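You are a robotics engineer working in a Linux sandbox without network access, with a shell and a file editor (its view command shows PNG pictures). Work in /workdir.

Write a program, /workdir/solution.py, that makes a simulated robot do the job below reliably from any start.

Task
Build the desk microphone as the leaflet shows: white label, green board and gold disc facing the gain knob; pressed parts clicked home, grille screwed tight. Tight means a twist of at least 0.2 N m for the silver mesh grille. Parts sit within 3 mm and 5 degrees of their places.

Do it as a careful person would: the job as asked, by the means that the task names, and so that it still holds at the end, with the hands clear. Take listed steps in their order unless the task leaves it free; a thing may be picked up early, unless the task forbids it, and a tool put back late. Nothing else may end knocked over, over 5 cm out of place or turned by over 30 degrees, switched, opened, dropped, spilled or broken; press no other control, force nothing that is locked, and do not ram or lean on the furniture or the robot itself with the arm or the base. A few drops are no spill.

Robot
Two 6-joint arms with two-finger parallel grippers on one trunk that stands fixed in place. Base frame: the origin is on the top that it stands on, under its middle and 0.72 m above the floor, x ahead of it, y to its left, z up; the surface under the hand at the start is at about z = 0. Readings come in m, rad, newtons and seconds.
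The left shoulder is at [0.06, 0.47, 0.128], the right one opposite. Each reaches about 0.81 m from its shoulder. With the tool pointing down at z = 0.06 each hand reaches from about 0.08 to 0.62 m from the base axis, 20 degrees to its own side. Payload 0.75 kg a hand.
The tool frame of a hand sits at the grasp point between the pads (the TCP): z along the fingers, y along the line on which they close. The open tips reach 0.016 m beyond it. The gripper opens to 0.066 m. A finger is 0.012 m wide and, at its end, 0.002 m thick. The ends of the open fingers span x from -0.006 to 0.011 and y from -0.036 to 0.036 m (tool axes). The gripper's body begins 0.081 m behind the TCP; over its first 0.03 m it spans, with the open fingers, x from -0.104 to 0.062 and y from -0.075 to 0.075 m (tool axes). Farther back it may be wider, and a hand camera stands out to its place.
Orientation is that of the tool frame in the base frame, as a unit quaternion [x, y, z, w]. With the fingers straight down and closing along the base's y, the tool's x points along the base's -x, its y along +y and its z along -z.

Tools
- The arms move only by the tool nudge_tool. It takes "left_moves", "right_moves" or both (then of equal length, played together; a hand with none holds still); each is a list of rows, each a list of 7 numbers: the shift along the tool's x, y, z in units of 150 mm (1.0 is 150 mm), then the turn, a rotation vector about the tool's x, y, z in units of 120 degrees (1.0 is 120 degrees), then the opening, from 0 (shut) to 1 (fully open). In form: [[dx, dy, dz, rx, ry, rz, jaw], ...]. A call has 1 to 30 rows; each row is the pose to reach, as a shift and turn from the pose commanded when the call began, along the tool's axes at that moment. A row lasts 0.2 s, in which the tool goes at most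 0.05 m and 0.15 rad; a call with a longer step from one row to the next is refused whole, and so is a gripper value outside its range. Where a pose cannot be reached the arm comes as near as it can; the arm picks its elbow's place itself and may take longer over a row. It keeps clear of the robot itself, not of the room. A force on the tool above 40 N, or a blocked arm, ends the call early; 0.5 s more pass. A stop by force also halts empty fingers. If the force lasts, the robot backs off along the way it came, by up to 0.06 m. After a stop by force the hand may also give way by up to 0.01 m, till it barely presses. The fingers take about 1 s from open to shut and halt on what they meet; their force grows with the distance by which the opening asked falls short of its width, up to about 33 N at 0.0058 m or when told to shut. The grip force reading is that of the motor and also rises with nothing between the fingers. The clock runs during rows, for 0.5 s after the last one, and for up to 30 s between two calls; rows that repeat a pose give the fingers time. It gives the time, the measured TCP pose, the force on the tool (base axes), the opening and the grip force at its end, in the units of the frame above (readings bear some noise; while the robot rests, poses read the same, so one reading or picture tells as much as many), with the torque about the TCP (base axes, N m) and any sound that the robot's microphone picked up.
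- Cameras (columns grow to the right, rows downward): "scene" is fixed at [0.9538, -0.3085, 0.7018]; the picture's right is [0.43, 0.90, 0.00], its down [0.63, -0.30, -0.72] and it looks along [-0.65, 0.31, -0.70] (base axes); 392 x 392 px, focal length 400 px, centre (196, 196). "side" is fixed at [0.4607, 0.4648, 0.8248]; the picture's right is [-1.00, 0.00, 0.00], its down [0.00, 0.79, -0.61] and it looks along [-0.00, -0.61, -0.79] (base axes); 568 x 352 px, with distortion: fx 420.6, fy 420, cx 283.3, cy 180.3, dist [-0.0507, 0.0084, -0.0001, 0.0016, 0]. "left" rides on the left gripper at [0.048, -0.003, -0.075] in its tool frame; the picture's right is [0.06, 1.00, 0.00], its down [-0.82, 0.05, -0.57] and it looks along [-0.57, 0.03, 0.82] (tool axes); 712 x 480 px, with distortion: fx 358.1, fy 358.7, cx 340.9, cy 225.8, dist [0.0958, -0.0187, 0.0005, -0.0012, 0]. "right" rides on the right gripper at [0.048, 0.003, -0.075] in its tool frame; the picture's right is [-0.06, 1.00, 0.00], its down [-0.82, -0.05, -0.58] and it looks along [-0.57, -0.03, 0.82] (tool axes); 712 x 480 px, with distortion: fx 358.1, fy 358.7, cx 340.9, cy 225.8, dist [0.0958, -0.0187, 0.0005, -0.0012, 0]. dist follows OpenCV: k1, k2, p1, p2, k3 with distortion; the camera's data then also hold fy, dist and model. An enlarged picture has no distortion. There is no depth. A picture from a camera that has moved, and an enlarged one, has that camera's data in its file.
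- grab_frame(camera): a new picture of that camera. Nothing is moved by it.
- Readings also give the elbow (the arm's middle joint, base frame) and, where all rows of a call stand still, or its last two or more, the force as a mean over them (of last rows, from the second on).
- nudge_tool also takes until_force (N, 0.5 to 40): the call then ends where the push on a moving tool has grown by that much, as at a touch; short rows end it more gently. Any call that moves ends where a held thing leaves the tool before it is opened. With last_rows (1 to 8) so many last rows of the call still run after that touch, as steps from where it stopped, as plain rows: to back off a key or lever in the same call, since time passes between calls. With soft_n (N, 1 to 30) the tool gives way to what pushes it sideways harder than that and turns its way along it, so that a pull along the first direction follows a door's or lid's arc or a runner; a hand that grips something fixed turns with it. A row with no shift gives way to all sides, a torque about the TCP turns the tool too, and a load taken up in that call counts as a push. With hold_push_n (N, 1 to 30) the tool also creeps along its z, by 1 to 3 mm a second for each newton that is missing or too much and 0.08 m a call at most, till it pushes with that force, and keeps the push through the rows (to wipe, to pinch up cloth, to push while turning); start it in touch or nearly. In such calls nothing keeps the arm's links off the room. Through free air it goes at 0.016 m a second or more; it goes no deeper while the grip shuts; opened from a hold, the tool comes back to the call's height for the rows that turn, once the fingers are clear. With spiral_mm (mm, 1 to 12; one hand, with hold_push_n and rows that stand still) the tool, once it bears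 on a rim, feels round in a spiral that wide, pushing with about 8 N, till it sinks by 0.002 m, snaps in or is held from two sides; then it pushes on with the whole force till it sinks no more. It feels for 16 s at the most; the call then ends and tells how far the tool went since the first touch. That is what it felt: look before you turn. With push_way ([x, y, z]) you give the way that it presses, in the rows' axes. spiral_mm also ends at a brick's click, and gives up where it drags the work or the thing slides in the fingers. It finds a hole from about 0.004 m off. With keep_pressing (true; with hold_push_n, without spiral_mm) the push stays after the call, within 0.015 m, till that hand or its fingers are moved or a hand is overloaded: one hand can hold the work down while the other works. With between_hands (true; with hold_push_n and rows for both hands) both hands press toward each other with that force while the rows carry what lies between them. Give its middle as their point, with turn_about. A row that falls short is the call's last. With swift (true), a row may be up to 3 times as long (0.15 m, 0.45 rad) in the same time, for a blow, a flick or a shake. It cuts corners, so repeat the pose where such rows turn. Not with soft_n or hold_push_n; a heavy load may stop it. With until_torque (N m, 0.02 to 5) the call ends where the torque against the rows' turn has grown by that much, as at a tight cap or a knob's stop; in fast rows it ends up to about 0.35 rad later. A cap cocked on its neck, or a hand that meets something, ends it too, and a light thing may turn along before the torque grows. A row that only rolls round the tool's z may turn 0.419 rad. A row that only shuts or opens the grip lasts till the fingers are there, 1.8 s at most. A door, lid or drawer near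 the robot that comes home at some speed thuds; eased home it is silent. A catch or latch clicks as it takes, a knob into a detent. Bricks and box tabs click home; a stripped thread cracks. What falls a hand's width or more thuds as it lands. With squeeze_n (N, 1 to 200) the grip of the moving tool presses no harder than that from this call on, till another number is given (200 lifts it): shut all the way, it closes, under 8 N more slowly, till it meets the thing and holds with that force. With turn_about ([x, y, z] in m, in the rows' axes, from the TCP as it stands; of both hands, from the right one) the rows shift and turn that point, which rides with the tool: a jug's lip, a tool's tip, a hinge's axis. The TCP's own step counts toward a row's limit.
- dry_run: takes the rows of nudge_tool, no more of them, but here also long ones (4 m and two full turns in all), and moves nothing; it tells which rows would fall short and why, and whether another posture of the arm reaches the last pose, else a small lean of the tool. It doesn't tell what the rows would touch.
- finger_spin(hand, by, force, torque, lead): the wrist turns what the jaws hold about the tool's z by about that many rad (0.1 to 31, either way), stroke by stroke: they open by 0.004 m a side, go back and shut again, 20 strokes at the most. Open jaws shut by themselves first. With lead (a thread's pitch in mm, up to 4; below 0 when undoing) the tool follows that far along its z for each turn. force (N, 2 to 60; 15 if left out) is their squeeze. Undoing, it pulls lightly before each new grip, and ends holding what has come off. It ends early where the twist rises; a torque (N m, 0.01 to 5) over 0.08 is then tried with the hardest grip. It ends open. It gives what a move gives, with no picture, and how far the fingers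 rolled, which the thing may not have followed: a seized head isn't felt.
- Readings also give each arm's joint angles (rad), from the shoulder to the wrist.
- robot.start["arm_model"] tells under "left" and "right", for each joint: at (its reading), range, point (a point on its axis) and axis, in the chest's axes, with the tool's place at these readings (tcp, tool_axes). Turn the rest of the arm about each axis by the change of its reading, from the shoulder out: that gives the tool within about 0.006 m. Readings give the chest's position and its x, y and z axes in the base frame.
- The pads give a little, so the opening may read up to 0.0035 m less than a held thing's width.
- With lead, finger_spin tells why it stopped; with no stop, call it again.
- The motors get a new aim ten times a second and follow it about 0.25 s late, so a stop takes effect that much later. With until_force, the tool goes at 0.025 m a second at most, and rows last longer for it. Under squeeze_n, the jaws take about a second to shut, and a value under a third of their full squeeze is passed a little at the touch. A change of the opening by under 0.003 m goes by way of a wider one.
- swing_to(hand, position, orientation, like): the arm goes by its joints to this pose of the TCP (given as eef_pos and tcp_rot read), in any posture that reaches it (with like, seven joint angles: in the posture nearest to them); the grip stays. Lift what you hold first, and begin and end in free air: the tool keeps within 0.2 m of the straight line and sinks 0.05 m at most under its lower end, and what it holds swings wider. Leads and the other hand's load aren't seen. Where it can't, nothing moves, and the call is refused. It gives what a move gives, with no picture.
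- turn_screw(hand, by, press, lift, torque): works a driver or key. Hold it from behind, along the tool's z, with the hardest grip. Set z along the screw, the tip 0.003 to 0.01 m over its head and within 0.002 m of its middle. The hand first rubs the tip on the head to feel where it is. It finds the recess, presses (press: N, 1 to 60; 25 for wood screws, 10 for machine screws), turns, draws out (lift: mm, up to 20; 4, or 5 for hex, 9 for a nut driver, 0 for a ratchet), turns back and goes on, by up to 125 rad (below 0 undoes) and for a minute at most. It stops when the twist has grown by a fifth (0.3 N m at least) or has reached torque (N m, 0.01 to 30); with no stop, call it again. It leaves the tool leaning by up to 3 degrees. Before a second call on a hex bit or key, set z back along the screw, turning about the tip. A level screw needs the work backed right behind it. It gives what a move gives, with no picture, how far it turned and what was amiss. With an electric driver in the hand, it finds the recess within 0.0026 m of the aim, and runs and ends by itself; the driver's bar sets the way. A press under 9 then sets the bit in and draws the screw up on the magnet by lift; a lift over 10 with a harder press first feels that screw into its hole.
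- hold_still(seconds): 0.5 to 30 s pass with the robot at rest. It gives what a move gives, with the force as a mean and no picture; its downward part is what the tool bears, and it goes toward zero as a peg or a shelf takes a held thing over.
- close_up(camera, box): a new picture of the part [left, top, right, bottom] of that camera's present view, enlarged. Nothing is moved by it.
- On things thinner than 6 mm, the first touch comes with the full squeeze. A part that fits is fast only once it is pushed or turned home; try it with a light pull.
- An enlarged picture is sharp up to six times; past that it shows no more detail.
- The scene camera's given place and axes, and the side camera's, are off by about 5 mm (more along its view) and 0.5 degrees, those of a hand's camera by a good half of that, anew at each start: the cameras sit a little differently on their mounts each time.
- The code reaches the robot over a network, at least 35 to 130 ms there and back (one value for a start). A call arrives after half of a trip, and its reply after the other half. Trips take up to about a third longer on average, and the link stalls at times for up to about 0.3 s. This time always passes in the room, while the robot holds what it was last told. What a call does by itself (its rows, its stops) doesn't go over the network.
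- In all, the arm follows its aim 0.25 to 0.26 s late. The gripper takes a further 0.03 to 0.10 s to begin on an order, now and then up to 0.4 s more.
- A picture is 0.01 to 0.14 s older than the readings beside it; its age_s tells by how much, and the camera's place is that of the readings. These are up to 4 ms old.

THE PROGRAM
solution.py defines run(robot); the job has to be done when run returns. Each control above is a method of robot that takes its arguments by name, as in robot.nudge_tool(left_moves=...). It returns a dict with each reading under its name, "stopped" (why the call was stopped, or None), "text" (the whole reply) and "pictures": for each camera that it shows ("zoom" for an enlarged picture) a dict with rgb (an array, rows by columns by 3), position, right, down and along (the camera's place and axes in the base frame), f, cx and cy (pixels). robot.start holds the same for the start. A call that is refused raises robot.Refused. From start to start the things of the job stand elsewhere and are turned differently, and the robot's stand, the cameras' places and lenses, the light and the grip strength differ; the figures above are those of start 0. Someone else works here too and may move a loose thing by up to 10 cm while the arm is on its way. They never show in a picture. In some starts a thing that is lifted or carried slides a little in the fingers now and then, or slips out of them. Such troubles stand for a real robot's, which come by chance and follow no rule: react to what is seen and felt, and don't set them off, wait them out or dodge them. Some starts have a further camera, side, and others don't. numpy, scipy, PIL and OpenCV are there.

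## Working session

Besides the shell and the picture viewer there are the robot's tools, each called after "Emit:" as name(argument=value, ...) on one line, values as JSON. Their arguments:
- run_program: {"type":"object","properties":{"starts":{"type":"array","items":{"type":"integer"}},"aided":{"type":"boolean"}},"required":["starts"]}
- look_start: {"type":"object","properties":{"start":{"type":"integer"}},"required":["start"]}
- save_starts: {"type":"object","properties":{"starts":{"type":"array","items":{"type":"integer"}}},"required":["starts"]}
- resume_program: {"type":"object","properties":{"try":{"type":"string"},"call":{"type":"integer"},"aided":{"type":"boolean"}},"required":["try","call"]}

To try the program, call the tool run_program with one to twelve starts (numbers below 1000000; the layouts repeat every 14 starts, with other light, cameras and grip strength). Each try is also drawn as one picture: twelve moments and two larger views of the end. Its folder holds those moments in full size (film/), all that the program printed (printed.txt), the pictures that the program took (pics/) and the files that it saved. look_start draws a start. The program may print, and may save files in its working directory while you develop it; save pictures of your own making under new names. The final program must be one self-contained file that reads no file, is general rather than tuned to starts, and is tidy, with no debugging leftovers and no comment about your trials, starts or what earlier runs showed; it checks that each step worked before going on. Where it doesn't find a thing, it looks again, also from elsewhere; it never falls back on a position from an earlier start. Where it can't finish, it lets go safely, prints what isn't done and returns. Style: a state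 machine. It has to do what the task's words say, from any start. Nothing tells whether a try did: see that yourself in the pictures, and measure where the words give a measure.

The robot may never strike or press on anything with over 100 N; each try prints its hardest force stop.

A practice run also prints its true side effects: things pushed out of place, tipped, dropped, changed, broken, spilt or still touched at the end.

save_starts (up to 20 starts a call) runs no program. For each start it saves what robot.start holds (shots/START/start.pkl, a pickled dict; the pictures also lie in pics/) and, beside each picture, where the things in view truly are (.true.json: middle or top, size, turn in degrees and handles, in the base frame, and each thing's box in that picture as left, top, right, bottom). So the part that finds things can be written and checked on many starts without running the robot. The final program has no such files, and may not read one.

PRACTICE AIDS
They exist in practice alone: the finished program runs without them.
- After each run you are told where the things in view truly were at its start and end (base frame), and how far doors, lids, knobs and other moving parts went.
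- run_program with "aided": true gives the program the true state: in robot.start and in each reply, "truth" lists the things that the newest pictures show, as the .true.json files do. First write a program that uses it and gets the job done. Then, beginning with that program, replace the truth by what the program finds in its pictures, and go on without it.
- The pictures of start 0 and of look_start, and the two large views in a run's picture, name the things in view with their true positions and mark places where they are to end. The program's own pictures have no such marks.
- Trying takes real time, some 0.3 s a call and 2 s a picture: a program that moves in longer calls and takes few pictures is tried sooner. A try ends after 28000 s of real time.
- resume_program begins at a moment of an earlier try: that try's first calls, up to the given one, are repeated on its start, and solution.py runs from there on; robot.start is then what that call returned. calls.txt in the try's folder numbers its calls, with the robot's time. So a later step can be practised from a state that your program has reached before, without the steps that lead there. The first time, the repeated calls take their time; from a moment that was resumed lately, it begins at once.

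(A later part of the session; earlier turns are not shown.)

```bash
cd /workdir && ls && wc -l *.py && cat vision.py
```

```text
__pycache__
arm.py
data.py
dev.py
dimfit.py
fits1.pkl
mont.py
parts.py
pics
runs
shapes_dev.py
shots
solution.py
start0
t1.py
t2.py
t3.py
t4.py
t5.py
t6.py
t7.py
t8.py
vision.py
xp.py
  294 arm.py
   12 data.py
   74 dev.py
   41 dimfit.py
   13 mont.py
   47 parts.py
   57 shapes_dev.py
   11 solution.py
   20 t1.py
   46 t2.py
   13 t3.py
   27 t4.py
   45 t5.py
    6 t6.py
   20 t7.py
   27 t8.py
  403 vision.py
  128 xp.py
 1284 total
import cv2
import numpy as np
from scipy.ndimage import maximum_filter, uniform_filter1d
from scipy.spatial import ConvexHull
from scipy.spatial.transform import Rotation

MM = 0.001
DEG = np.pi / 180
UP = np.array([0.0, 0.0, 1.0])


# ---------------------------------------------------------------- rigid poses

def pose(position=(0, 0, 0), rotation=None):
    T = np.eye(4)
    T[:3, 3] = position
    if rotation is not None:
        T[:3, :3] = rotation
    return T


def turn(vector):
    return Rotation.from_rotvec(vector).as_matrix()


def turn_vector(R):
    return Rotation.from_matrix(R).as_rotvec()


def upright(position, yaw=0.0):
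    return pose(position, turn(UP * yaw))


def inverse(T):
    return pose(-T[:3, :3].T @ T[:3, 3], T[:3, :3].T)


def carry(T, points):
    return np.asarray(points) @ T[:3, :3].T + T[:3, 3]


def nudged(T, step):
    """T shifted by step[:3] and turned about its own origin by step[3:], both in base axes."""
    return pose(T[:3, 3] + step[:3], turn(step[3:]) @ T[:3, :3])


def step_between(A, B):
    """The step for which nudged(A, step) is B."""
    return np.r_[B[:3, 3] - A[:3, 3], turn_vector(B[:3, :3] @ A[:3, :3].T)]


def unit(v):
    return v / np.maximum(np.linalg.norm(v, axis=-1, keepdims=True), 1e-12)


def wrap(angle):
    return (angle + np.pi) % (2 * np.pi) - np.pi


def yaw_of(T):
    return np.arctan2(T[1, 0] - T[0, 1], T[0, 0] + T[1, 1])


def lean_of(T):
    return np.arccos(np.clip(T[2, 2], -1, 1))


def doubt(shift, tilt, lever=(0, 0, 0)):
    """Covariance of a step: standard shifts, and standard turns about a pivot `lever` behind the origin."""
    A = np.eye(6)
    A[:3, 3:] = np.cross(np.eye(3), lever).T
    return A @ np.diag(np.r_[np.ones(3) * shift, np.ones(3) * tilt] ** 2) @ A.T


# ---------------------------------------------------------------- solids

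class Lathe:
    """A surface of revolution. The (radius, height) profile, in mm, has the material on its left."""

    def __init__(self, colour, profile, place=None, smooth=False, arc=np.pi):
        self.colour, self.smooth, self.arc = colour, smooth, arc
        self.place = np.eye(4) if place is None else place
        self.profile = np.array(profile, float) * MM
        run = unit(np.diff(self.profile, axis=0))
        self.normals = np.c_[run[:, 1], -run[:, 0]]

    def cast(self, eye, rays):
        """How far along each ray the surface is first met."""
        o, d = carry(inverse(self.place), eye), rays @ self.place[:3, :3]
        first = np.full(len(d), np.inf)
        with np.errstate(all="ignore"):
            for (r0, z0), (r1, z1) in zip(self.profile[:-1], self.profile[1:]):
                if abs(z1 - z0) < 1e-7:
                    t = (z0 - o[2]) / d[:, 2]
                    r = np.hypot(o[0] + t * d[:, 0], o[1] + t * d[:, 1])
                    first = np.where((t > 0) & (t < first) & ((r - r0) * (r - r1) <= 0), t, first)
                    continue
                slope = (r1 - r0) / (z1 - z0)
                r, dr = r0 + slope * (o[2] - z0), slope * d[:, 2]
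                a = d[:, 0] ** 2 + d[:, 1] ** 2 - dr ** 2
                b = o[0] * d[:, 0] + o[1] * d[:, 1] - r * dr
                root = np.sqrt(b * b - a * (o[0] ** 2 + o[1] ** 2 - r * r))
                for t in ((-b - root) / a, (-b + root) / a):
                    z = o[2] + t * d[:, 2]
                    met = (t > 0) & (t < first) & ((z - z0) * (z - z1) <= 0)
                    if self.arc < np.pi:
                        met &= abs(np.arctan2(o[0] + t * d[:, 0], -o[1] - t * d[:, 1])) < self.arc
                    first = np.where(met, t, first)
        return first

    def edges(self, eye, spacing):
        """Rows of point, tangent, outward direction and weight along the rims and outlines."""
        o, rows = carry(inverse(self.place), eye), []
        closed = np.allclose(self.profile[0], self.profile[-1])
        last = len(self.normals) - 1

        def add(angle, r, z, tangent, normal, weight):
            out = np.c_[np.sin(angle), -np.cos(angle), 0 * angle]
            if tangent is None:
                along = np.cross(UP, out)
            else:
                along = out * tangent[0] + UP * tangent[1]
            rows.append(np.c_[out * np.c_[r] + UP * np.c_[z], along, out * normal[0] + UP * normal[1], weight + 0 * angle])

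        for i, (r, z) in enumerate(self.profile[:-1] if closed else self.profile):
            if r < 1e-6:
                continue
            sides = self.normals[[i - 1 if i or closed else 0, min(i, last)]]
            count = int(2 * self.arc * r / spacing) + 6
            angle = ((np.arange(count) + 0.5) / count * 2 - 1) * self.arc
            reach = o[0] * np.sin(angle) - o[1] * np.cos(angle) - r
            faces = sum((n[0] * reach + n[1] * (o[2] - z) > 0).astype(int) for n in sides)
            add(angle, r, z, None, unit(sides.sum(0)), np.array([0, 1, 0 if self.smooth else 0.6])[faces])
        for p, q, n in zip(self.profile[:-1], self.profile[1:], self.normals):
            if n[0] < 1e-3:
                continue
            count = int(np.linalg.norm(q - p) / spacing + 0.5)
            r, z = (p + np.c_[(np.arange(count) + 0.5) / max(count, 1)] * (q - p)).T
            cosine = (n[0] * p[0] + n[1] * (p[1] - o[2])) / (n[0] * max(np.hypot(o[0], o[1]), 1e-9))
            for side in (-1, 1):
                if self.arc < np.pi:
                    add(np.full(count, side * self.arc), r, z, unit(q - p), n, 1.0)
                else:
                    angle = np.arctan2(o[0], -o[1]) + side * np.arccos(np.clip(cosine, -1, 1))
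                    add(np.full(count, angle), r, z, unit(q - p), n, float(abs(cosine) < 1))
        return moved_edges(self.place, np.concatenate(rows))

    def corners(self):
        angle = np.arange(12) * np.pi / 6
        return carry(self.place, [(r * np.sin(a), r * np.cos(a), z) for r, z in self.profile for a in angle])


class Block:
    """A convex solid with flat faces, given by its corners in mm."""

    def __init__(self, colour, corners):
        self.colour = colour
        self.points = np.array(corners, float) * MM
        hull = ConvexHull(self.points)
        self.planes = np.unique(hull.equations.round(7), axis=0)
        self.creases = []
        for i, (face, beside) in enumerate(zip(hull.simplices, hull.neighbors)):
            for k, j in enumerate(beside):
                if i < j and hull.equations[i, :3] @ hull.equations[j, :3] < 0.995:
                    self.creases.append((*sorted(np.delete(face, k)), hull.equations[i], hull.equations[j]))
        self.creases.sort(key=lambda crease: crease[:2])

    def cast(self, eye, rays):
        gap, rate = self.planes @ np.r_[eye, 1], rays @ self.planes[:, :3].T
        t = -gap / np.where(abs(rate) < 1e-12, 1e-12, rate)
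        enter = np.where(rate <= -1e-12, t, 0).max(1)
        leave = np.where(rate > -1e-12, t, np.inf).min(1)
        return np.where(enter < leave, enter, np.inf)

    def edges(self, eye, spacing):
        rows = []
        for i, j, a, b in self.creases:
            p, q = self.points[i], self.points[j]
            count = int(np.linalg.norm(q - p) / spacing + 0.5)
            faces = int(a @ np.r_[eye, 1] > 0) + int(b @ np.r_[eye, 1] > 0)
            rest = np.r_[unit(q - p), unit(a[:3] + b[:3]), (0, 1, 0.6)[faces]]
            rows.append(np.c_[p + np.c_[(np.arange(count) + 0.5) / max(count, 1)] * (q - p), np.tile(rest, (count, 1))])
        return np.concatenate(rows)

    def corners(self):
        return self.points


def moved_edges(T, rows):
    R = T[:3, :3]
    return np.c_[carry(T, rows[:, :3]), rows[:, 3:6] @ R.T, rows[:, 6:9] @ R.T, rows[:, 9]]


def box(colour, xs, ys, zs):
    return Block(colour, [(x, y, z) for x in xs for y in ys for z in zs])


def peg(colour, half, foot, top, chamfer):
    levels = ((half, foot), (half, top - chamfer), (half - chamfer, top))
    return Block(colour, [(x * h, y * h, z) for h, z in levels for x in (-1, 1) for y in (-1, 1)])


def rod(colour, radius, foot, top, place=None):
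    return Lathe(colour, [(0, foot), (radius, foot), (radius, top), (0, top)], place)


def sleeve(colour, inner, outer, foot, top):
    return Lathe(colour, [(inner, foot), (outer, foot), (outer, top), (inner, top), (inner, foot)])


def placed(solids, T):
    """A body: a list of (solid, pose) pairs."""
    return [(solid, T) for solid in solids]


def shifted(body, T):
    return [(solid, T @ at) for solid, at in body]


def cast(body, eye, rays):
    """For each ray, how far it goes before it meets the body, and the number of the solid that it meets."""
    if not body:
        return np.full(len(rays), np.inf), np.zeros(len(rays), int)
    each = np.array([solid.cast(carry(inverse(at), eye), rays @ at[:3, :3]) for solid, at in body])
    return each.min(0), each.argmin(0)


def corners(body):
    return np.concatenate([carry(at, solid.corners()) for solid, at in body])


# ---------------------------------------------------------------- pictures

class Picture:
    """An undistorted picture with its camera; `screen` is whatever may hide things in it."""

    def __init__(self, rgb, camera, f, centre, screen=()):
        self.rgb, self.camera, self.f, self.centre = rgb, camera, f, np.array(centre, float)
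        self.eye, self.screen = camera[:3, 3], list(screen)
        self.size = np.array(rgb.shape[1::-1])
        self.smooth = cv2.GaussianBlur(rgb.astype(np.float32), (0, 0), 0.8)
        self.slopes = [cv2.Sobel(self.smooth, cv2.CV_32F, *order, scale=1 / 8) for order in ((1, 0), (0, 1))]

    def reduced(self, factor):
        size = np.maximum((self.size / factor).round().astype(int), 8)
        scale = size[0] / self.size[0]
        rgb = cv2.warpAffine(cv2.GaussianBlur(self.rgb, (0, 0), 0.4 * factor),
                             np.array([[scale, 0, 0], [0, scale, 0]]), tuple(int(v) for v in size))
        return Picture(rgb, self.camera, self.f * scale, self.centre * scale, self.screen)

    def project(self, points):
        local = carry(inverse(self.camera), points)
        return self.centre + self.f * local[..., :2] / np.maximum(local[..., 2:], 1e-3)

    def rays(self, pixels):
        return np.c_[(pixels - self.centre) / self.f, np.ones(len(pixels))] @ self.camera[:3, :3].T

    def holds(self, pixels, border=3):
        return ((pixels > border) & (pixels < self.size - 1 - border)).all(-1)

    def pixel_rates(self, points, origin):
        """How the pixels of points change with a step of their body about its origin."""
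        local = carry(inverse(self.camera), points)
        axes = self.camera[:3, :3].T
        rate = self.f / local[:, 2, None, None] * (axes[:2] - local[:, :2, None] / local[:, 2, None, None] * axes[2])
        return np.concatenate([rate, np.cross((points - origin)[:, None], rate)], 2)


def sample(image, pixels):
    return cv2.remap(image, pixels.astype(np.float32), None, cv2.INTER_LINEAR, borderMode=cv2.BORDER_CONSTANT)


class Outline:
    """The edges that a body at pose T shows in a picture, as points with normals."""

    def __init__(self, picture, body, T, spacing=5.0, border=3):
        self.picture = picture
        body = shifted(body, T)
        distance = np.linalg.norm(corners(body) - picture.eye, axis=1).mean()
        rows = np.concatenate([moved_edges(at, solid.edges(carry(inverse(at), picture.eye), spacing * distance / picture.f))
                               for solid, at in body])
        shown = (rows[:, 9] > 0) & picture.holds(picture.project(rows[:, :3]), border)
        probe = rows[shown, :3] + 0.2 * MM * rows[shown, 6:9]
        shown[shown] = cast(body + picture.screen, picture.eye, probe - picture.eye)[0] > 1
        self.shown, rows = shown, rows[shown]
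        self.points, self.pixels = rows[:, :3], picture.project(rows[:, :3])
        self.rates = picture.pixel_rates(self.points, T[:3, 3])
        along = np.einsum("nij,nj->ni", self.rates[:, :, :3], rows[:, 3:6])
        self.weights = rows[:, 9] * np.minimum(np.linalg.norm(along, axis=1) * distance / picture.f + 0.2, 1)
        self.tangents = unit(along)
        self.normals = self.tangents[:, ::-1] * (-1, 1)
        self.jacobian = np.einsum("ni,nij->nj", self.normals, self.rates)

    def candidates(self, reach, keep=6):
        """Offsets and strengths (0 to 1) of the picture's edges along each normal."""
        offsets = np.arange(-reach - 1, reach + 1.1, 0.5)
        line = self.pixels[:, None] + offsets[:, None] * self.normals[:, None]
        gx, gy = (sum(sample(slope, line + k * self.tangents[:, None]) for k in (-1.5, 0, 1.5)) / 3
                  for slope in self.picture.slopes)
        across, along = (np.sqrt(((gx * v[:, 0, None, None] + gy * v[:, 1, None, None]) ** 2).mean(2))
                         for v in (self.normals, self.tangents))
        contrast = np.maximum(across - 1.5 * along - 0.4 * uniform_filter1d(across, 21, axis=1) - 0.3, 0)
        before, here, after = across[:, :-2], across[:, 1:-1], across[:, 2:]
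        strength = np.where((here > before) & (here >= after), (contrast / (contrast + 3.0))[:, 1:-1], 0)
        places = offsets[1:-1] + 0.25 * (before - after) / np.minimum(before - 2 * here + after, -1e-6)
        best = np.argsort(-strength, axis=1)[:, :keep]
        strength = np.take_along_axis(strength, best, 1)
        return np.where(strength > 0, np.take_along_axis(places, best, 1), 1e3), strength


class Fit:
    """A fitted pose with its covariance, the share of the model's edges that were found, and their number."""

    def __init__(self, T, cov, support=0.0, count=0):
        self.T, self.cov, self.support, self.count = T, cov, support, count


def refine(pictures, body, T, prior, cov, scatter=None, rounds=3):
    """Pulls the body's edges onto the pictures' edges, from T and from starts scattered about it."""
    stiffness, rng = np.linalg.inv(cov), np.random.default_rng(0)
    fit = Fit(T, cov)
    for _ in range(rounds):
        outlines = [o for o in (Outline(p, body, fit.T) for p in pictures) if len(o.points)]
        if sum(len(o.points) for o in outlines) < 12:
            return Fit(T, cov)
        J = np.concatenate([o.jacobian for o in outlines])
        weights = np.concatenate([o.weights for o in outlines])
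        spread = 0.5 if scatter is None else np.percentile(np.sqrt(np.einsum("ni,ij,nj->n", J, scatter, J)), 80)
        places, strengths = map(np.concatenate, zip(*(o.candidates(int(min(3 * spread + 3, 30))) for o in outlines)))
        off, trust = step_between(prior, fit.T), min(1.0, 120 / weights.sum())

        def match(steps, width):
            miss = places - (steps @ J.T)[:, :, None]
            pull = strengths * np.exp(-0.5 * (miss / width) ** 2)
            best = pull.argmax(2)[:, :, None]
            return np.take_along_axis(pull, best, 2)[:, :, 0] * weights, np.take_along_axis(miss, best, 2)[:, :, 0]

        def merit(steps, width):
            return match(steps, width)[0].sum(1) * trust - 0.5 * np.einsum("ki,ij,kj->k", steps + off, stiffness, steps + off)

        steps = np.zeros((1, 6))
        widths = [1.5, 1.0, 0.8]
        if scatter is not None:
            width = max(1.5, spread / 2)
            steps = np.r_[steps, rng.multivariate_normal(np.zeros(6), scatter, 400, method="eigh")]
            steps = steps[np.argsort(-merit(steps, width))[:16]]
            widths = list(np.geomspace(width, 0.8, 8))
        for width in widths:
            pull, miss = match(steps, width)
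            pull *= trust / width ** 2
            H = np.einsum("kn,ni,nj->kij", pull, J, J, optimize=True) + stiffness
            steps = steps + np.linalg.solve(H, ((pull * miss) @ J - (steps + off) @ stiffness)[:, :, None])[:, :, 0]
        best = merit(steps, 1.0).argmax()
        support = match(steps[best:best + 1], 1.0)[0].sum() / weights.sum()
        fit = Fit(nudged(fit.T, steps[best]), np.linalg.inv(H[best]), support, len(J))
        scatter = None
    return fit


def best_shifts(picture, outline, reach, count):
    """The shifts in the picture at which the outline finds most edges of its own direction."""
    gx, gy = picture.slopes
    maps, pad = [], reach + 40
    for angle in np.arange(8) * np.pi / 8:
        c, s = np.float32(np.cos(angle)), np.float32(np.sin(angle))
        contrast = np.maximum(np.sqrt(((c * gx + s * gy) ** 2).mean(2)) - np.sqrt(((c * gy - s * gx) ** 2).mean(2)), 0)
        strength = cv2.GaussianBlur(cv2.dilate(contrast / (contrast + 5), np.ones((3, 3))), (0, 0), 0.8)
        maps.append(np.pad(strength - 0.5 * cv2.blur(strength, (15, 15)), pad, constant_values=0.05))
    bins = np.round(np.arctan2(outline.normals[:, 1], outline.normals[:, 0]) * 8 / np.pi).astype(int) % 8
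    score = np.zeros((2 * reach + 1, 2 * reach + 1))
    for (u, v), k, weight in zip(outline.pixels.round().astype(int) + pad, bins, outline.weights):
        score += weight * maps[k][v - reach:v + reach + 1, u - reach:u + reach + 1]
    rows, columns = np.nonzero(score == maximum_filter(score, 7))
    order = np.argsort(-score[rows, columns])[:count]
    return np.c_[columns[order], rows[order]] - reach


def locate(picture, body, T, cov, tries=4):
    """Finds the body in the picture, given a guess T of covariance cov."""
    outline = Outline(picture, body, T)
    if len(outline.points) < 12:
        return Fit(T, cov)
    rate = outline.rates.mean(0)
    common = rate @ cov @ rate.T
    spread = np.sqrt(np.linalg.eigvalsh(common)[-1])
    if spread < 3:
        return refine([picture], body, T, T, cov, cov)
    extent = np.ptp(outline.pixels, axis=0).max()
    factor = np.clip(min(spread / 5, extent / 70), 1, 4)
    small = picture.reduced(factor) if factor > 1.2 else picture
    factor = picture.f / small.f
    gain = cov @ rate.T @ np.linalg.inv(common + np.eye(2) * (1.5 * factor) ** 2)
    rest = cov - gain @ rate @ cov
    shifts = best_shifts(small, Outline(small, body, T, 3.0, -10), int(min(3.5 * spread / factor + 2, 150)), tries)
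    fits = [refine([small], body, nudged(T, gain @ shift * factor), T, cov, rest, 2) for shift in shifts]
    stiffness = np.linalg.inv(cov)

    def worth(fit):
        off = step_between(T, fit.T)
        return fit.support * min(1.0, 0.5 + fit.count / max(f.count + 1 for f in fits)) - 0.002 * off @ stiffness @ off

    best = max(fits, key=worth)
    return refine([picture], body, best.T, T, cov, 4 * best.cov)
```

```bash
cd /workdir && cat parts.py arm.py
```

```text
from vision import *


# ---------------------------------------------------------------- the kit

BOARD_TOP = 7 * MM
FACING_FRONT = turn((np.pi / 2, 0, 0))
SHAFT = np.array([0, -40 * MM, 0])


class Part:
    """A part of the kit. Its own frame lies at the middle of its foot, with -y toward its front."""

    def __init__(self, title, solids, seat, keyed=False):
        self.title, self.keyed = title, keyed
        self.body = placed(solids, np.eye(4))
        self.seat = pose(np.array(seat) * MM)
        points = corners(self.body)
        self.radius, self.height = np.hypot(points[:, 0], points[:, 1]).max(), points[:, 2].max()


DISC = pose((0, 0, 25 * MM), FACING_FRONT)
KIT = {
    "stand": Part("desk stand", [
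        Lathe("black", [(0, 0), (64.6, 0), (66, 1.4), (66, 11.0), (65.2, 11.8), (0, 12)], smooth=True),
        rod("black", 9, 12, 50.1), peg("silver", 4.95, 50.1, 60, 1.1), rod("silver", 2.9, 12, 24.6, pose(SHAFT))],
        (0, 0, 0), keyed=True),
    "knob": Part("gain knob", [
        Lathe("orange", [(0, 0), (8.8, 0), (8.8, 12.8), (8, 13.7), (0, 13.7)], smooth=True),
        Lathe("silver", [(6.8, 14), (0, 14)])], (0, -40, 18)),
    "mount": Part("shock mount", [
        sleeve("black", 25.42, 29, 11.9, 31.8), rod("black", 15.6, 0, 19.6), peg("silver", 4.95, 19.6, 29.4, 1.1),
        Lathe("white", [(29.1, 15.5), (29.1, 27.6)], arc=30.5 * DEG)], (0, 0, 50), keyed=True),
    "chassis": Part("chassis", [
        Lathe("black", [(0, 0), (22, 0), (23, 2), (23, 25.2), (0, 25.2)]), rod("silver", 20.3, 25.2, 29.2),
        box("silver", (-17.4, 17.4), (-4, 4), (29.2, 78.3)), box("green", (-14, 14), (-4.6, -4), (30, 77.5)),
        Lathe("silver", [(0, 78.3), (20.35, 78.3), (20.35, 90.6), (19.4, 91.5), (0, 91.5)]),
        peg("silver", 5.1, 91.5, 98.5, 1.1)], (0, 0, 70), keyed=True),
    "tube": Part("body tube", [sleeve("blue", 21, 23.5, 0, 50)], (0, 0, 95)),
    "ring": Part("trim ring", [sleeve("gold", 21.5, 24.5, 0, 10)], (0, 0, 145)),
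    "capsule": Part("capsule", [
        box("white", (-9, 9), (-9, 9), (0, 10)), rod("black", 15, -4.9, 4.9, DISC),
        Lathe("gold", [(13.8, 5.5), (0, 5.5)], DISC)], (0, 0, 161.5), keyed=True),
    "grille": Part("mesh grille", [Lathe("silver", [(0, 0), (23.5, 0), (23.5, 51), (21.15, 57), (0, 57)])], (0, 0, 155)),
    "foam": Part("foam windscreen", [
        Lathe("red", [(0, 0), (29, 0), (29, 44.3), (27.07, 51.3), (21.57, 57), (0, 57)], smooth=True)], (0, 0, 165)),
}
from parts import *


# ---------------------------------------------------------------- the arms

OPEN_WIDTH = 0.066
ROW_SHIFT, ROW_TURN = 0.15, 120 * DEG
JOINT_STIFFNESS = np.array([80, 280, 260, 60, 115, 25])
FRICTION_READING = np.array([1.7, 2.8, 2.4, 0.8, 1.3, 0.35]) / DEG
WAIST, SHOULDER, ELBOW = 0, 1, 2


def finger(side, grow):
    tip = [(x, y, 16 + grow) for x in (0.3 - grow, 10.3 + grow) for y in (-0.2 - grow, 1.5 + grow)]
    root = [(-26.5 - grow, 7.3 - grow, -58), (24.7 + grow, 7.3 - grow, -58), (-26.5, 20, -58), (24.7 + grow, 35 + 4 * grow, -58)]
    return Block("black", [(x, side * y, z) for x, y, z in tip + root])


FINGERS = {grow: [finger(side, grow) for side in (-1, 1)] for grow in (0, 0.6)}


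def fingers(width, grow=0.6):
    """The two fingers in the tool's frame, a little enlarged unless told otherwise."""
    return [(solid, pose((0, side * width / 2, 0))) for side, solid in zip((-1, 1), FINGERS[grow])]


def hand_frame(heading, tilt):
    """Fingers that lean from straight down by `tilt` toward `heading`, with the camera on the low side."""
    ahead = np.array([np.cos(heading), np.sin(heading), 0])
    z, x = ahead * np.sin(tilt) - UP * np.cos(tilt), -ahead * np.cos(tilt) - UP * np.sin(tilt)
    return np.c_[x, np.cross(z, x), z]


def camera_pose(data):
    u, _, v = np.linalg.svd(np.c_[data["right"], data["down"], data["along"]])
    return pose(data["position"], u @ v)


def raised(T, height):
    return pose(T[:3, 3] + UP * height, T[:3, :3])


def line(A, B, shift=0.03, angle=0.1):
    """Evenly spaced poses from A (left out) to B."""
    step = step_between(A, B)
    count = int(max(np.linalg.norm(step[:3]) / shift, np.linalg.norm(step[3:]) / angle)) + 1
    return [nudged(A, step * (i + 1) / count) for i in range(count)]


class Arm:
    """One arm. Its poses are true ones: the readings, corrected by the joint offsets that its camera reveals."""

    def __init__(self, rig, side):
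        self.rig, self.side = rig, side
        start = rig.robot.start
        model, chest = start["arm_model"][side], np.array(start["chest position"])
        self.used = [i for i, (low, high) in enumerate(model["range"]) if high > low]
        self.home, self.limits, axes, points = (np.array(model[key])[self.used] for key in ("at", "range", "axis", "point"))
        self.axes, self.points = unit(axes), points + chest
        self.crosses = np.array([np.cross(np.eye(3), axis) for axis in self.axes])
        u, _, v = np.linalg.svd(np.array(model["tool_axes"]).T)
        self.home_tool = pose(model["tcp"] + chest, u @ v)
        self.shoulder = self.points[1]
        self.error = np.zeros(9)
        self.error_cov = np.diag(np.r_[np.array([1, 1, 1, 2.5, 2.5, 2.5]) * DEG, np.array([7, 7, 1]) * MM] ** 2)
        self.slack, self.jaw = np.zeros(6), 1.0
        self.q = self.joints_of(start)
        self.read(start)
        self.read_mount = inverse(self.forward(self.q)[0]) @ camera_pose(start["pictures"][side])
        self.mount = self.read_mount

    def forward(self, q):
        """The tool's pose, its rates of change with the joints, and the joints' places."""
        R, p, axes, points = np.eye(3), np.zeros(3), np.empty((6, 3)), np.empty((6, 3))
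        for j, (angle, K) in enumerate(zip(q - self.home, self.crosses)):
            axes[j], points[j] = R @ self.axes[j], R @ self.points[j] + p
            R = R @ (np.eye(3) + np.sin(angle) * K + (1 - np.cos(angle)) * K @ K)
            p = points[j] - R @ self.points[j]
        T = pose(p, R) @ self.home_tool
        return T, np.r_[np.cross(axes, T[:3, 3] - points).T, axes.T], points

    def inverse(self, T, q):
        for _ in range(30):
            now, J, _ = self.forward(q)
            miss = step_between(now, T)
            if abs(miss).max() < 1e-6:
                break
            step = np.linalg.solve(J.T @ J + 1e-6 * np.eye(6), J.T @ miss)
            q = q + step * min(1, 0.4 / abs(step).max())
        return q

    def joints_of(self, reply):
        """The joint readings, made finer by the tool's reading."""
        T = pose(reply[self.side + "_eef_pos"], Rotation.from_quat(reply[self.side + "_tcp_rot"]).as_matrix())
        q = np.array(reply[self.side + "_joint angles"])[self.used]
        now, J, _ = self.forward(q)
        weighted = J.T / np.repeat([0.04 * MM, 0.1 * DEG], 3) ** 2
        return q + np.linalg.solve(weighted @ J + np.eye(6) / (0.05 * DEG) ** 2, weighted @ step_between(now, T))

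    def read(self, reply):
        self.note_joints(self.joints_of(reply))
        self.width, self.moment = reply[self.side + "_grip_width"], np.array(reply[self.side + "_moment"])
        self.force = np.array(reply.get(self.side + "_mean force", reply[self.side + "_ft_force"]))

    def feel_slack(self):
        """In free air the force reading is the joints' friction, which tells how far each aim leads."""
        _, J, points = self.forward(self.q)
        wrist = self.forward(self.q)[0] @ (0, 0, -0.2, 1)
        torques = -np.cross(J[3:].T, wrist[:3] - points) @ self.force - J[3:].T @ self.moment
        self.slack = self.slack + np.array([0.5, 0.7, 0.8, 0.7, 0.9, 0.6]) * (torques / FRICTION_READING - self.slack)

    def note_joints(self, q):
        self.slack, self.q = self.slack - (q - self.q), q

    @property
    def tool(self):
        return pose(self.error[6:]) @ self.forward(self.q + self.error[:6])[0]

    @property
    def camera(self):
        return self.tool @ self.mount

    def joints_for(self, T, near):
        return self.inverse(pose(-self.error[6:]) @ T, near + self.error[:6]) - self.error[:6]

    def error_rates(self, point):
        """How a thing seen at this point seems to move with the arm's error."""
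        T, J, _ = self.forward(self.q + self.error[:6])
        J[:3] += np.cross(J[3:].T, point - T[:3, 3]).T
        return np.c_[J, np.eye(6, 3)]

    def sight_doubt(self, point):
        """How far a thing at this point may seem off in this arm's camera."""
        H = self.error_rates(point)
        return H @ self.error_cov @ H.T + doubt(1.5 * MM, 0.7 * DEG, point - self.tool[:3, 3])

    def learn(self, seen, known, sigmas):
        """Corrects the arm's error from a thing's seen pose and its known one; returns the seen pose, corrected."""
        in_hand = inverse(self.tool) @ seen
        H, miss = self.error_rates(seen[:3, 3]), step_between(seen, known)
        noise = doubt(1.2 * MM, 0.6 * DEG) + np.diag(np.square(sigmas))
        gain = self.error_cov @ H.T @ np.linalg.inv(H @ self.error_cov @ H.T + noise)
        self.error = self.error + gain @ miss
        self.error_cov = self.error_cov - gain @ H @ self.error_cov + np.diag(np.r_[np.full(6, 0.1 * DEG), np.full(3, 0.2 * MM)] ** 2)
        return self.tool @ in_hand

    def tool_at(self, q):
        return pose(self.error[6:]) @ self.forward(q + self.error[:6])[0]

    def play(self, q, way):
        """By how much each joint's aim must lead before its friction lets it move that way."""
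        reach = np.hypot(*(self.forward(q)[0][:2, 3] - self.shoulder[:2]))
        forth = np.array([0.18, 0.9 * reach, 0.42, 0.1, 0.18, 0.14])
        back = np.where(np.arange(6) == SHOULDER, 1.6 * reach, forth)
        return np.where(way > 0, forth, back) * np.sign(way) * DEG

    def send(self, aims, **options):
        """Plays joint aims as rows, which count from the present aim."""
        origin = inverse(self.forward(self.q + self.slack)[0])
        rows = [origin @ self.forward(q)[0] for q in aims]
        rows = [np.r_[T[:3, 3] / ROW_SHIFT, turn_vector(T[:3, :3]) / ROW_TURN, self.jaw].tolist() for T in rows]
        self.slack = aims[-1] - self.q
        reply = self.rig.call("nudge_tool", **{self.side + "_moves": rows}, **options)
        if reply["stopped"]:
            self.slack = np.zeros(6)
        return reply

    def ramp(self, aim, rows, **options):
        start = self.q + self.slack
        return self.send([start + (aim - start) * (i + 1) / rows for i in range(rows)], **options)

    def track(self, path, **options):
        """Moves through the joint poses. Each joint's aim leads by its play, and is centred at the end."""
        while path:
            part, path = path[:26], path[26:]
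            rest, way, aims = self.q, np.zeros(6), []
            for q in part:
                due = abs(q - rest) > 0.04 * DEG
                way, rest = np.where(due, q - rest, way), np.where(due, q, rest)
                aims.append(q + self.play(q, way))
            reply = self.send(aims + ([] if path else [aims[-1]] * 2 + [q]), **options)
            if reply["stopped"]:
                break
            if not path:
                self.slack = np.clip(self.slack, -0.3 * DEG, 0.3 * DEG)
                self.feel_slack()
        return reply

    def follow(self, poses, **options):
        path = [self.q]
        for T in poses:
            path.append(self.joints_for(T, path[-1]))
        return self.track(path[1:], **options)

    def move(self, T, shift=0.03, **options):
        return self.follow(line(self.tool, T, shift), **options)

    def step(self, change, rows=2, **options):
        """Moves some joints a little, and eases the aims of the others."""
        lead = 0.85 * self.play(self.q, change)
        kept = np.sign(change) * np.clip(self.slack * np.sign(change), abs(lead), 2.5 * abs(lead))
        start = self.q + np.where(change == 0, 0.4 * self.slack, kept)
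        return self.send([start + change * (i + 1) / rows for i in range(rows)], **options)

    def lowered(self, q, point, height):
        """The joints with the shoulder alone turned until this point of the tool is at the given height."""
        q = q.copy()
        for _ in range(3):
            at = carry(self.tool_at(q), point)
            q[SHOULDER] += (at[2] - height) / np.hypot(*(at - self.shoulder)[:2])
        return q

    def miss_below(self, goal, point):
        """How the tool would miss its goal, at this point of it, if the shoulder alone lowered it there."""
        target = carry(goal, point)
        q = self.lowered(self.q, point, target[2])
        T, J, _ = self.forward(q + self.error[:6])
        J[:3] += np.cross(J[3:].T, T[:3, :3] @ point).T
        return step_between(self.tool_at(q) @ pose(point), goal @ pose(point)), J

    def trim(self, goal, point, within, rounds=6):
        """Brings the tool onto the shoulder's arc through the goal, by the wrist as far as that serves."""
        weights = 1 / np.array([0.1 * MM, 0.1 * MM, 0.1 * MM, 1 * DEG, 1 * DEG, 0.7 * DEG])
        for _ in range(rounds):
            miss, J = self.miss_below(goal, point)
            if np.linalg.norm(miss[:2]) < within and np.linalg.norm(miss[3:]) < 1.2 * DEG:
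                return True
            free = abs(np.linalg.solve(J, miss)) > np.array([0.25, 0, 0.7, 0, 0, 0.4]) * DEG
            change = np.zeros(6)
            change[free] = np.linalg.lstsq(J[:, free] * weights[:, None], miss * weights, rcond=None)[0]
            rise = J[2] @ change - J[2, SHOULDER] * change[SHOULDER]
            change[SHOULDER] *= rise < -2 * MM
            self.step(np.where(abs(change) > 0.02 * DEG, change, 0))
            self.feel_slack()
        return False

    def lower(self, point, height, pace=2 * MM):
        """Lowers that point of the tool to the height by the shoulder alone."""
        change = self.lowered(self.q, point, height) - self.q
        return self.step(change, int(np.clip(abs(carry(self.tool, point)[2] - height) / pace + 1, 1, 25)))

    def yielding(self, q, force, point, torque=(0, 0, 0)):
        """By how much the aims must lead for this point of the tool to push with that force."""
        T, J, _ = self.forward(q + self.error[:6])
        return J.T @ np.r_[force, np.cross(T[:3, :3] @ point, force) + torque] / JOINT_STIFFNESS

    def stay(self, rows, **options):
        return self.send([self.q + self.slack] * rows, **options)

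    def set_jaw(self, jaw, **options):
        self.jaw = jaw
        return self.stay(3, **options)


class Rig:
    """The robot: its two arms and its cameras."""

    def __init__(self, robot):
        self.robot = robot
        self.lenses = robot.start["pictures"]
        self.arms = {side: Arm(self, side) for side in ("left", "right")}

    def call(self, name, **arguments):
        reply = getattr(self.robot, name)(**arguments)
        if "left_eef_pos" in reply:
            for arm in self.arms.values():
                arm.read(reply)
        return reply

    def box_around(self, camera, points, margin):
        """The part of the camera's view that shows the points, in its own pixels."""
        lens, arm = self.lenses[camera], self.arms.get(camera)
        size = np.array(lens["rgb"].shape[1::-1])
        if points is None:
            return [0, 0, *size.tolist()]
        local = carry(inverse(arm.camera if arm else camera_pose(lens)), points)
        flat = np.clip(local[:, :2] / np.maximum(local[:, 2:], 0.01), -1.2, 1.2)
        k1, k2 = lens.get("dist", (0, 0))[:2]
        r2 = (flat ** 2).sum(1, keepdims=True)
        pixels = flat * (1 + k1 * r2 + k2 * r2 ** 2) * lens["f"] + (lens["cx"], lens["cy"])
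        pad = margin * lens["f"] / max(np.median(local[:, 2]), 0.03)
        low, high = np.clip(pixels.min(0) - pad, 0, size), np.clip(pixels.max(0) + pad, 0, size)
        half = np.clip(((high - low) / size).max(), 1 / 6, 1) * size / 2
        middle = np.clip((low + high) / 2, half, size - half)
        return np.r_[middle - half, middle + half].round().astype(int).tolist()

    def look(self, camera, points=None, margin=0.01):
        """A new picture of that camera, enlarged on the points."""
        data = self.call("close_up", camera=camera, box=self.box_around(camera, points, margin))["pictures"]["zoom"]
        T, screen, arm = camera_pose(data), [], self.arms.get(camera)
        if arm:
            arm.note_joints(arm.inverse(T @ inverse(arm.read_mount), arm.q))
            T, screen = arm.camera, shifted(fingers(arm.width), arm.tool)
        return Picture(np.ascontiguousarray(data["rgb"]), T, data["f"], (data["cx"] - 0.5, data["cy"] - 0.5), screen)
```

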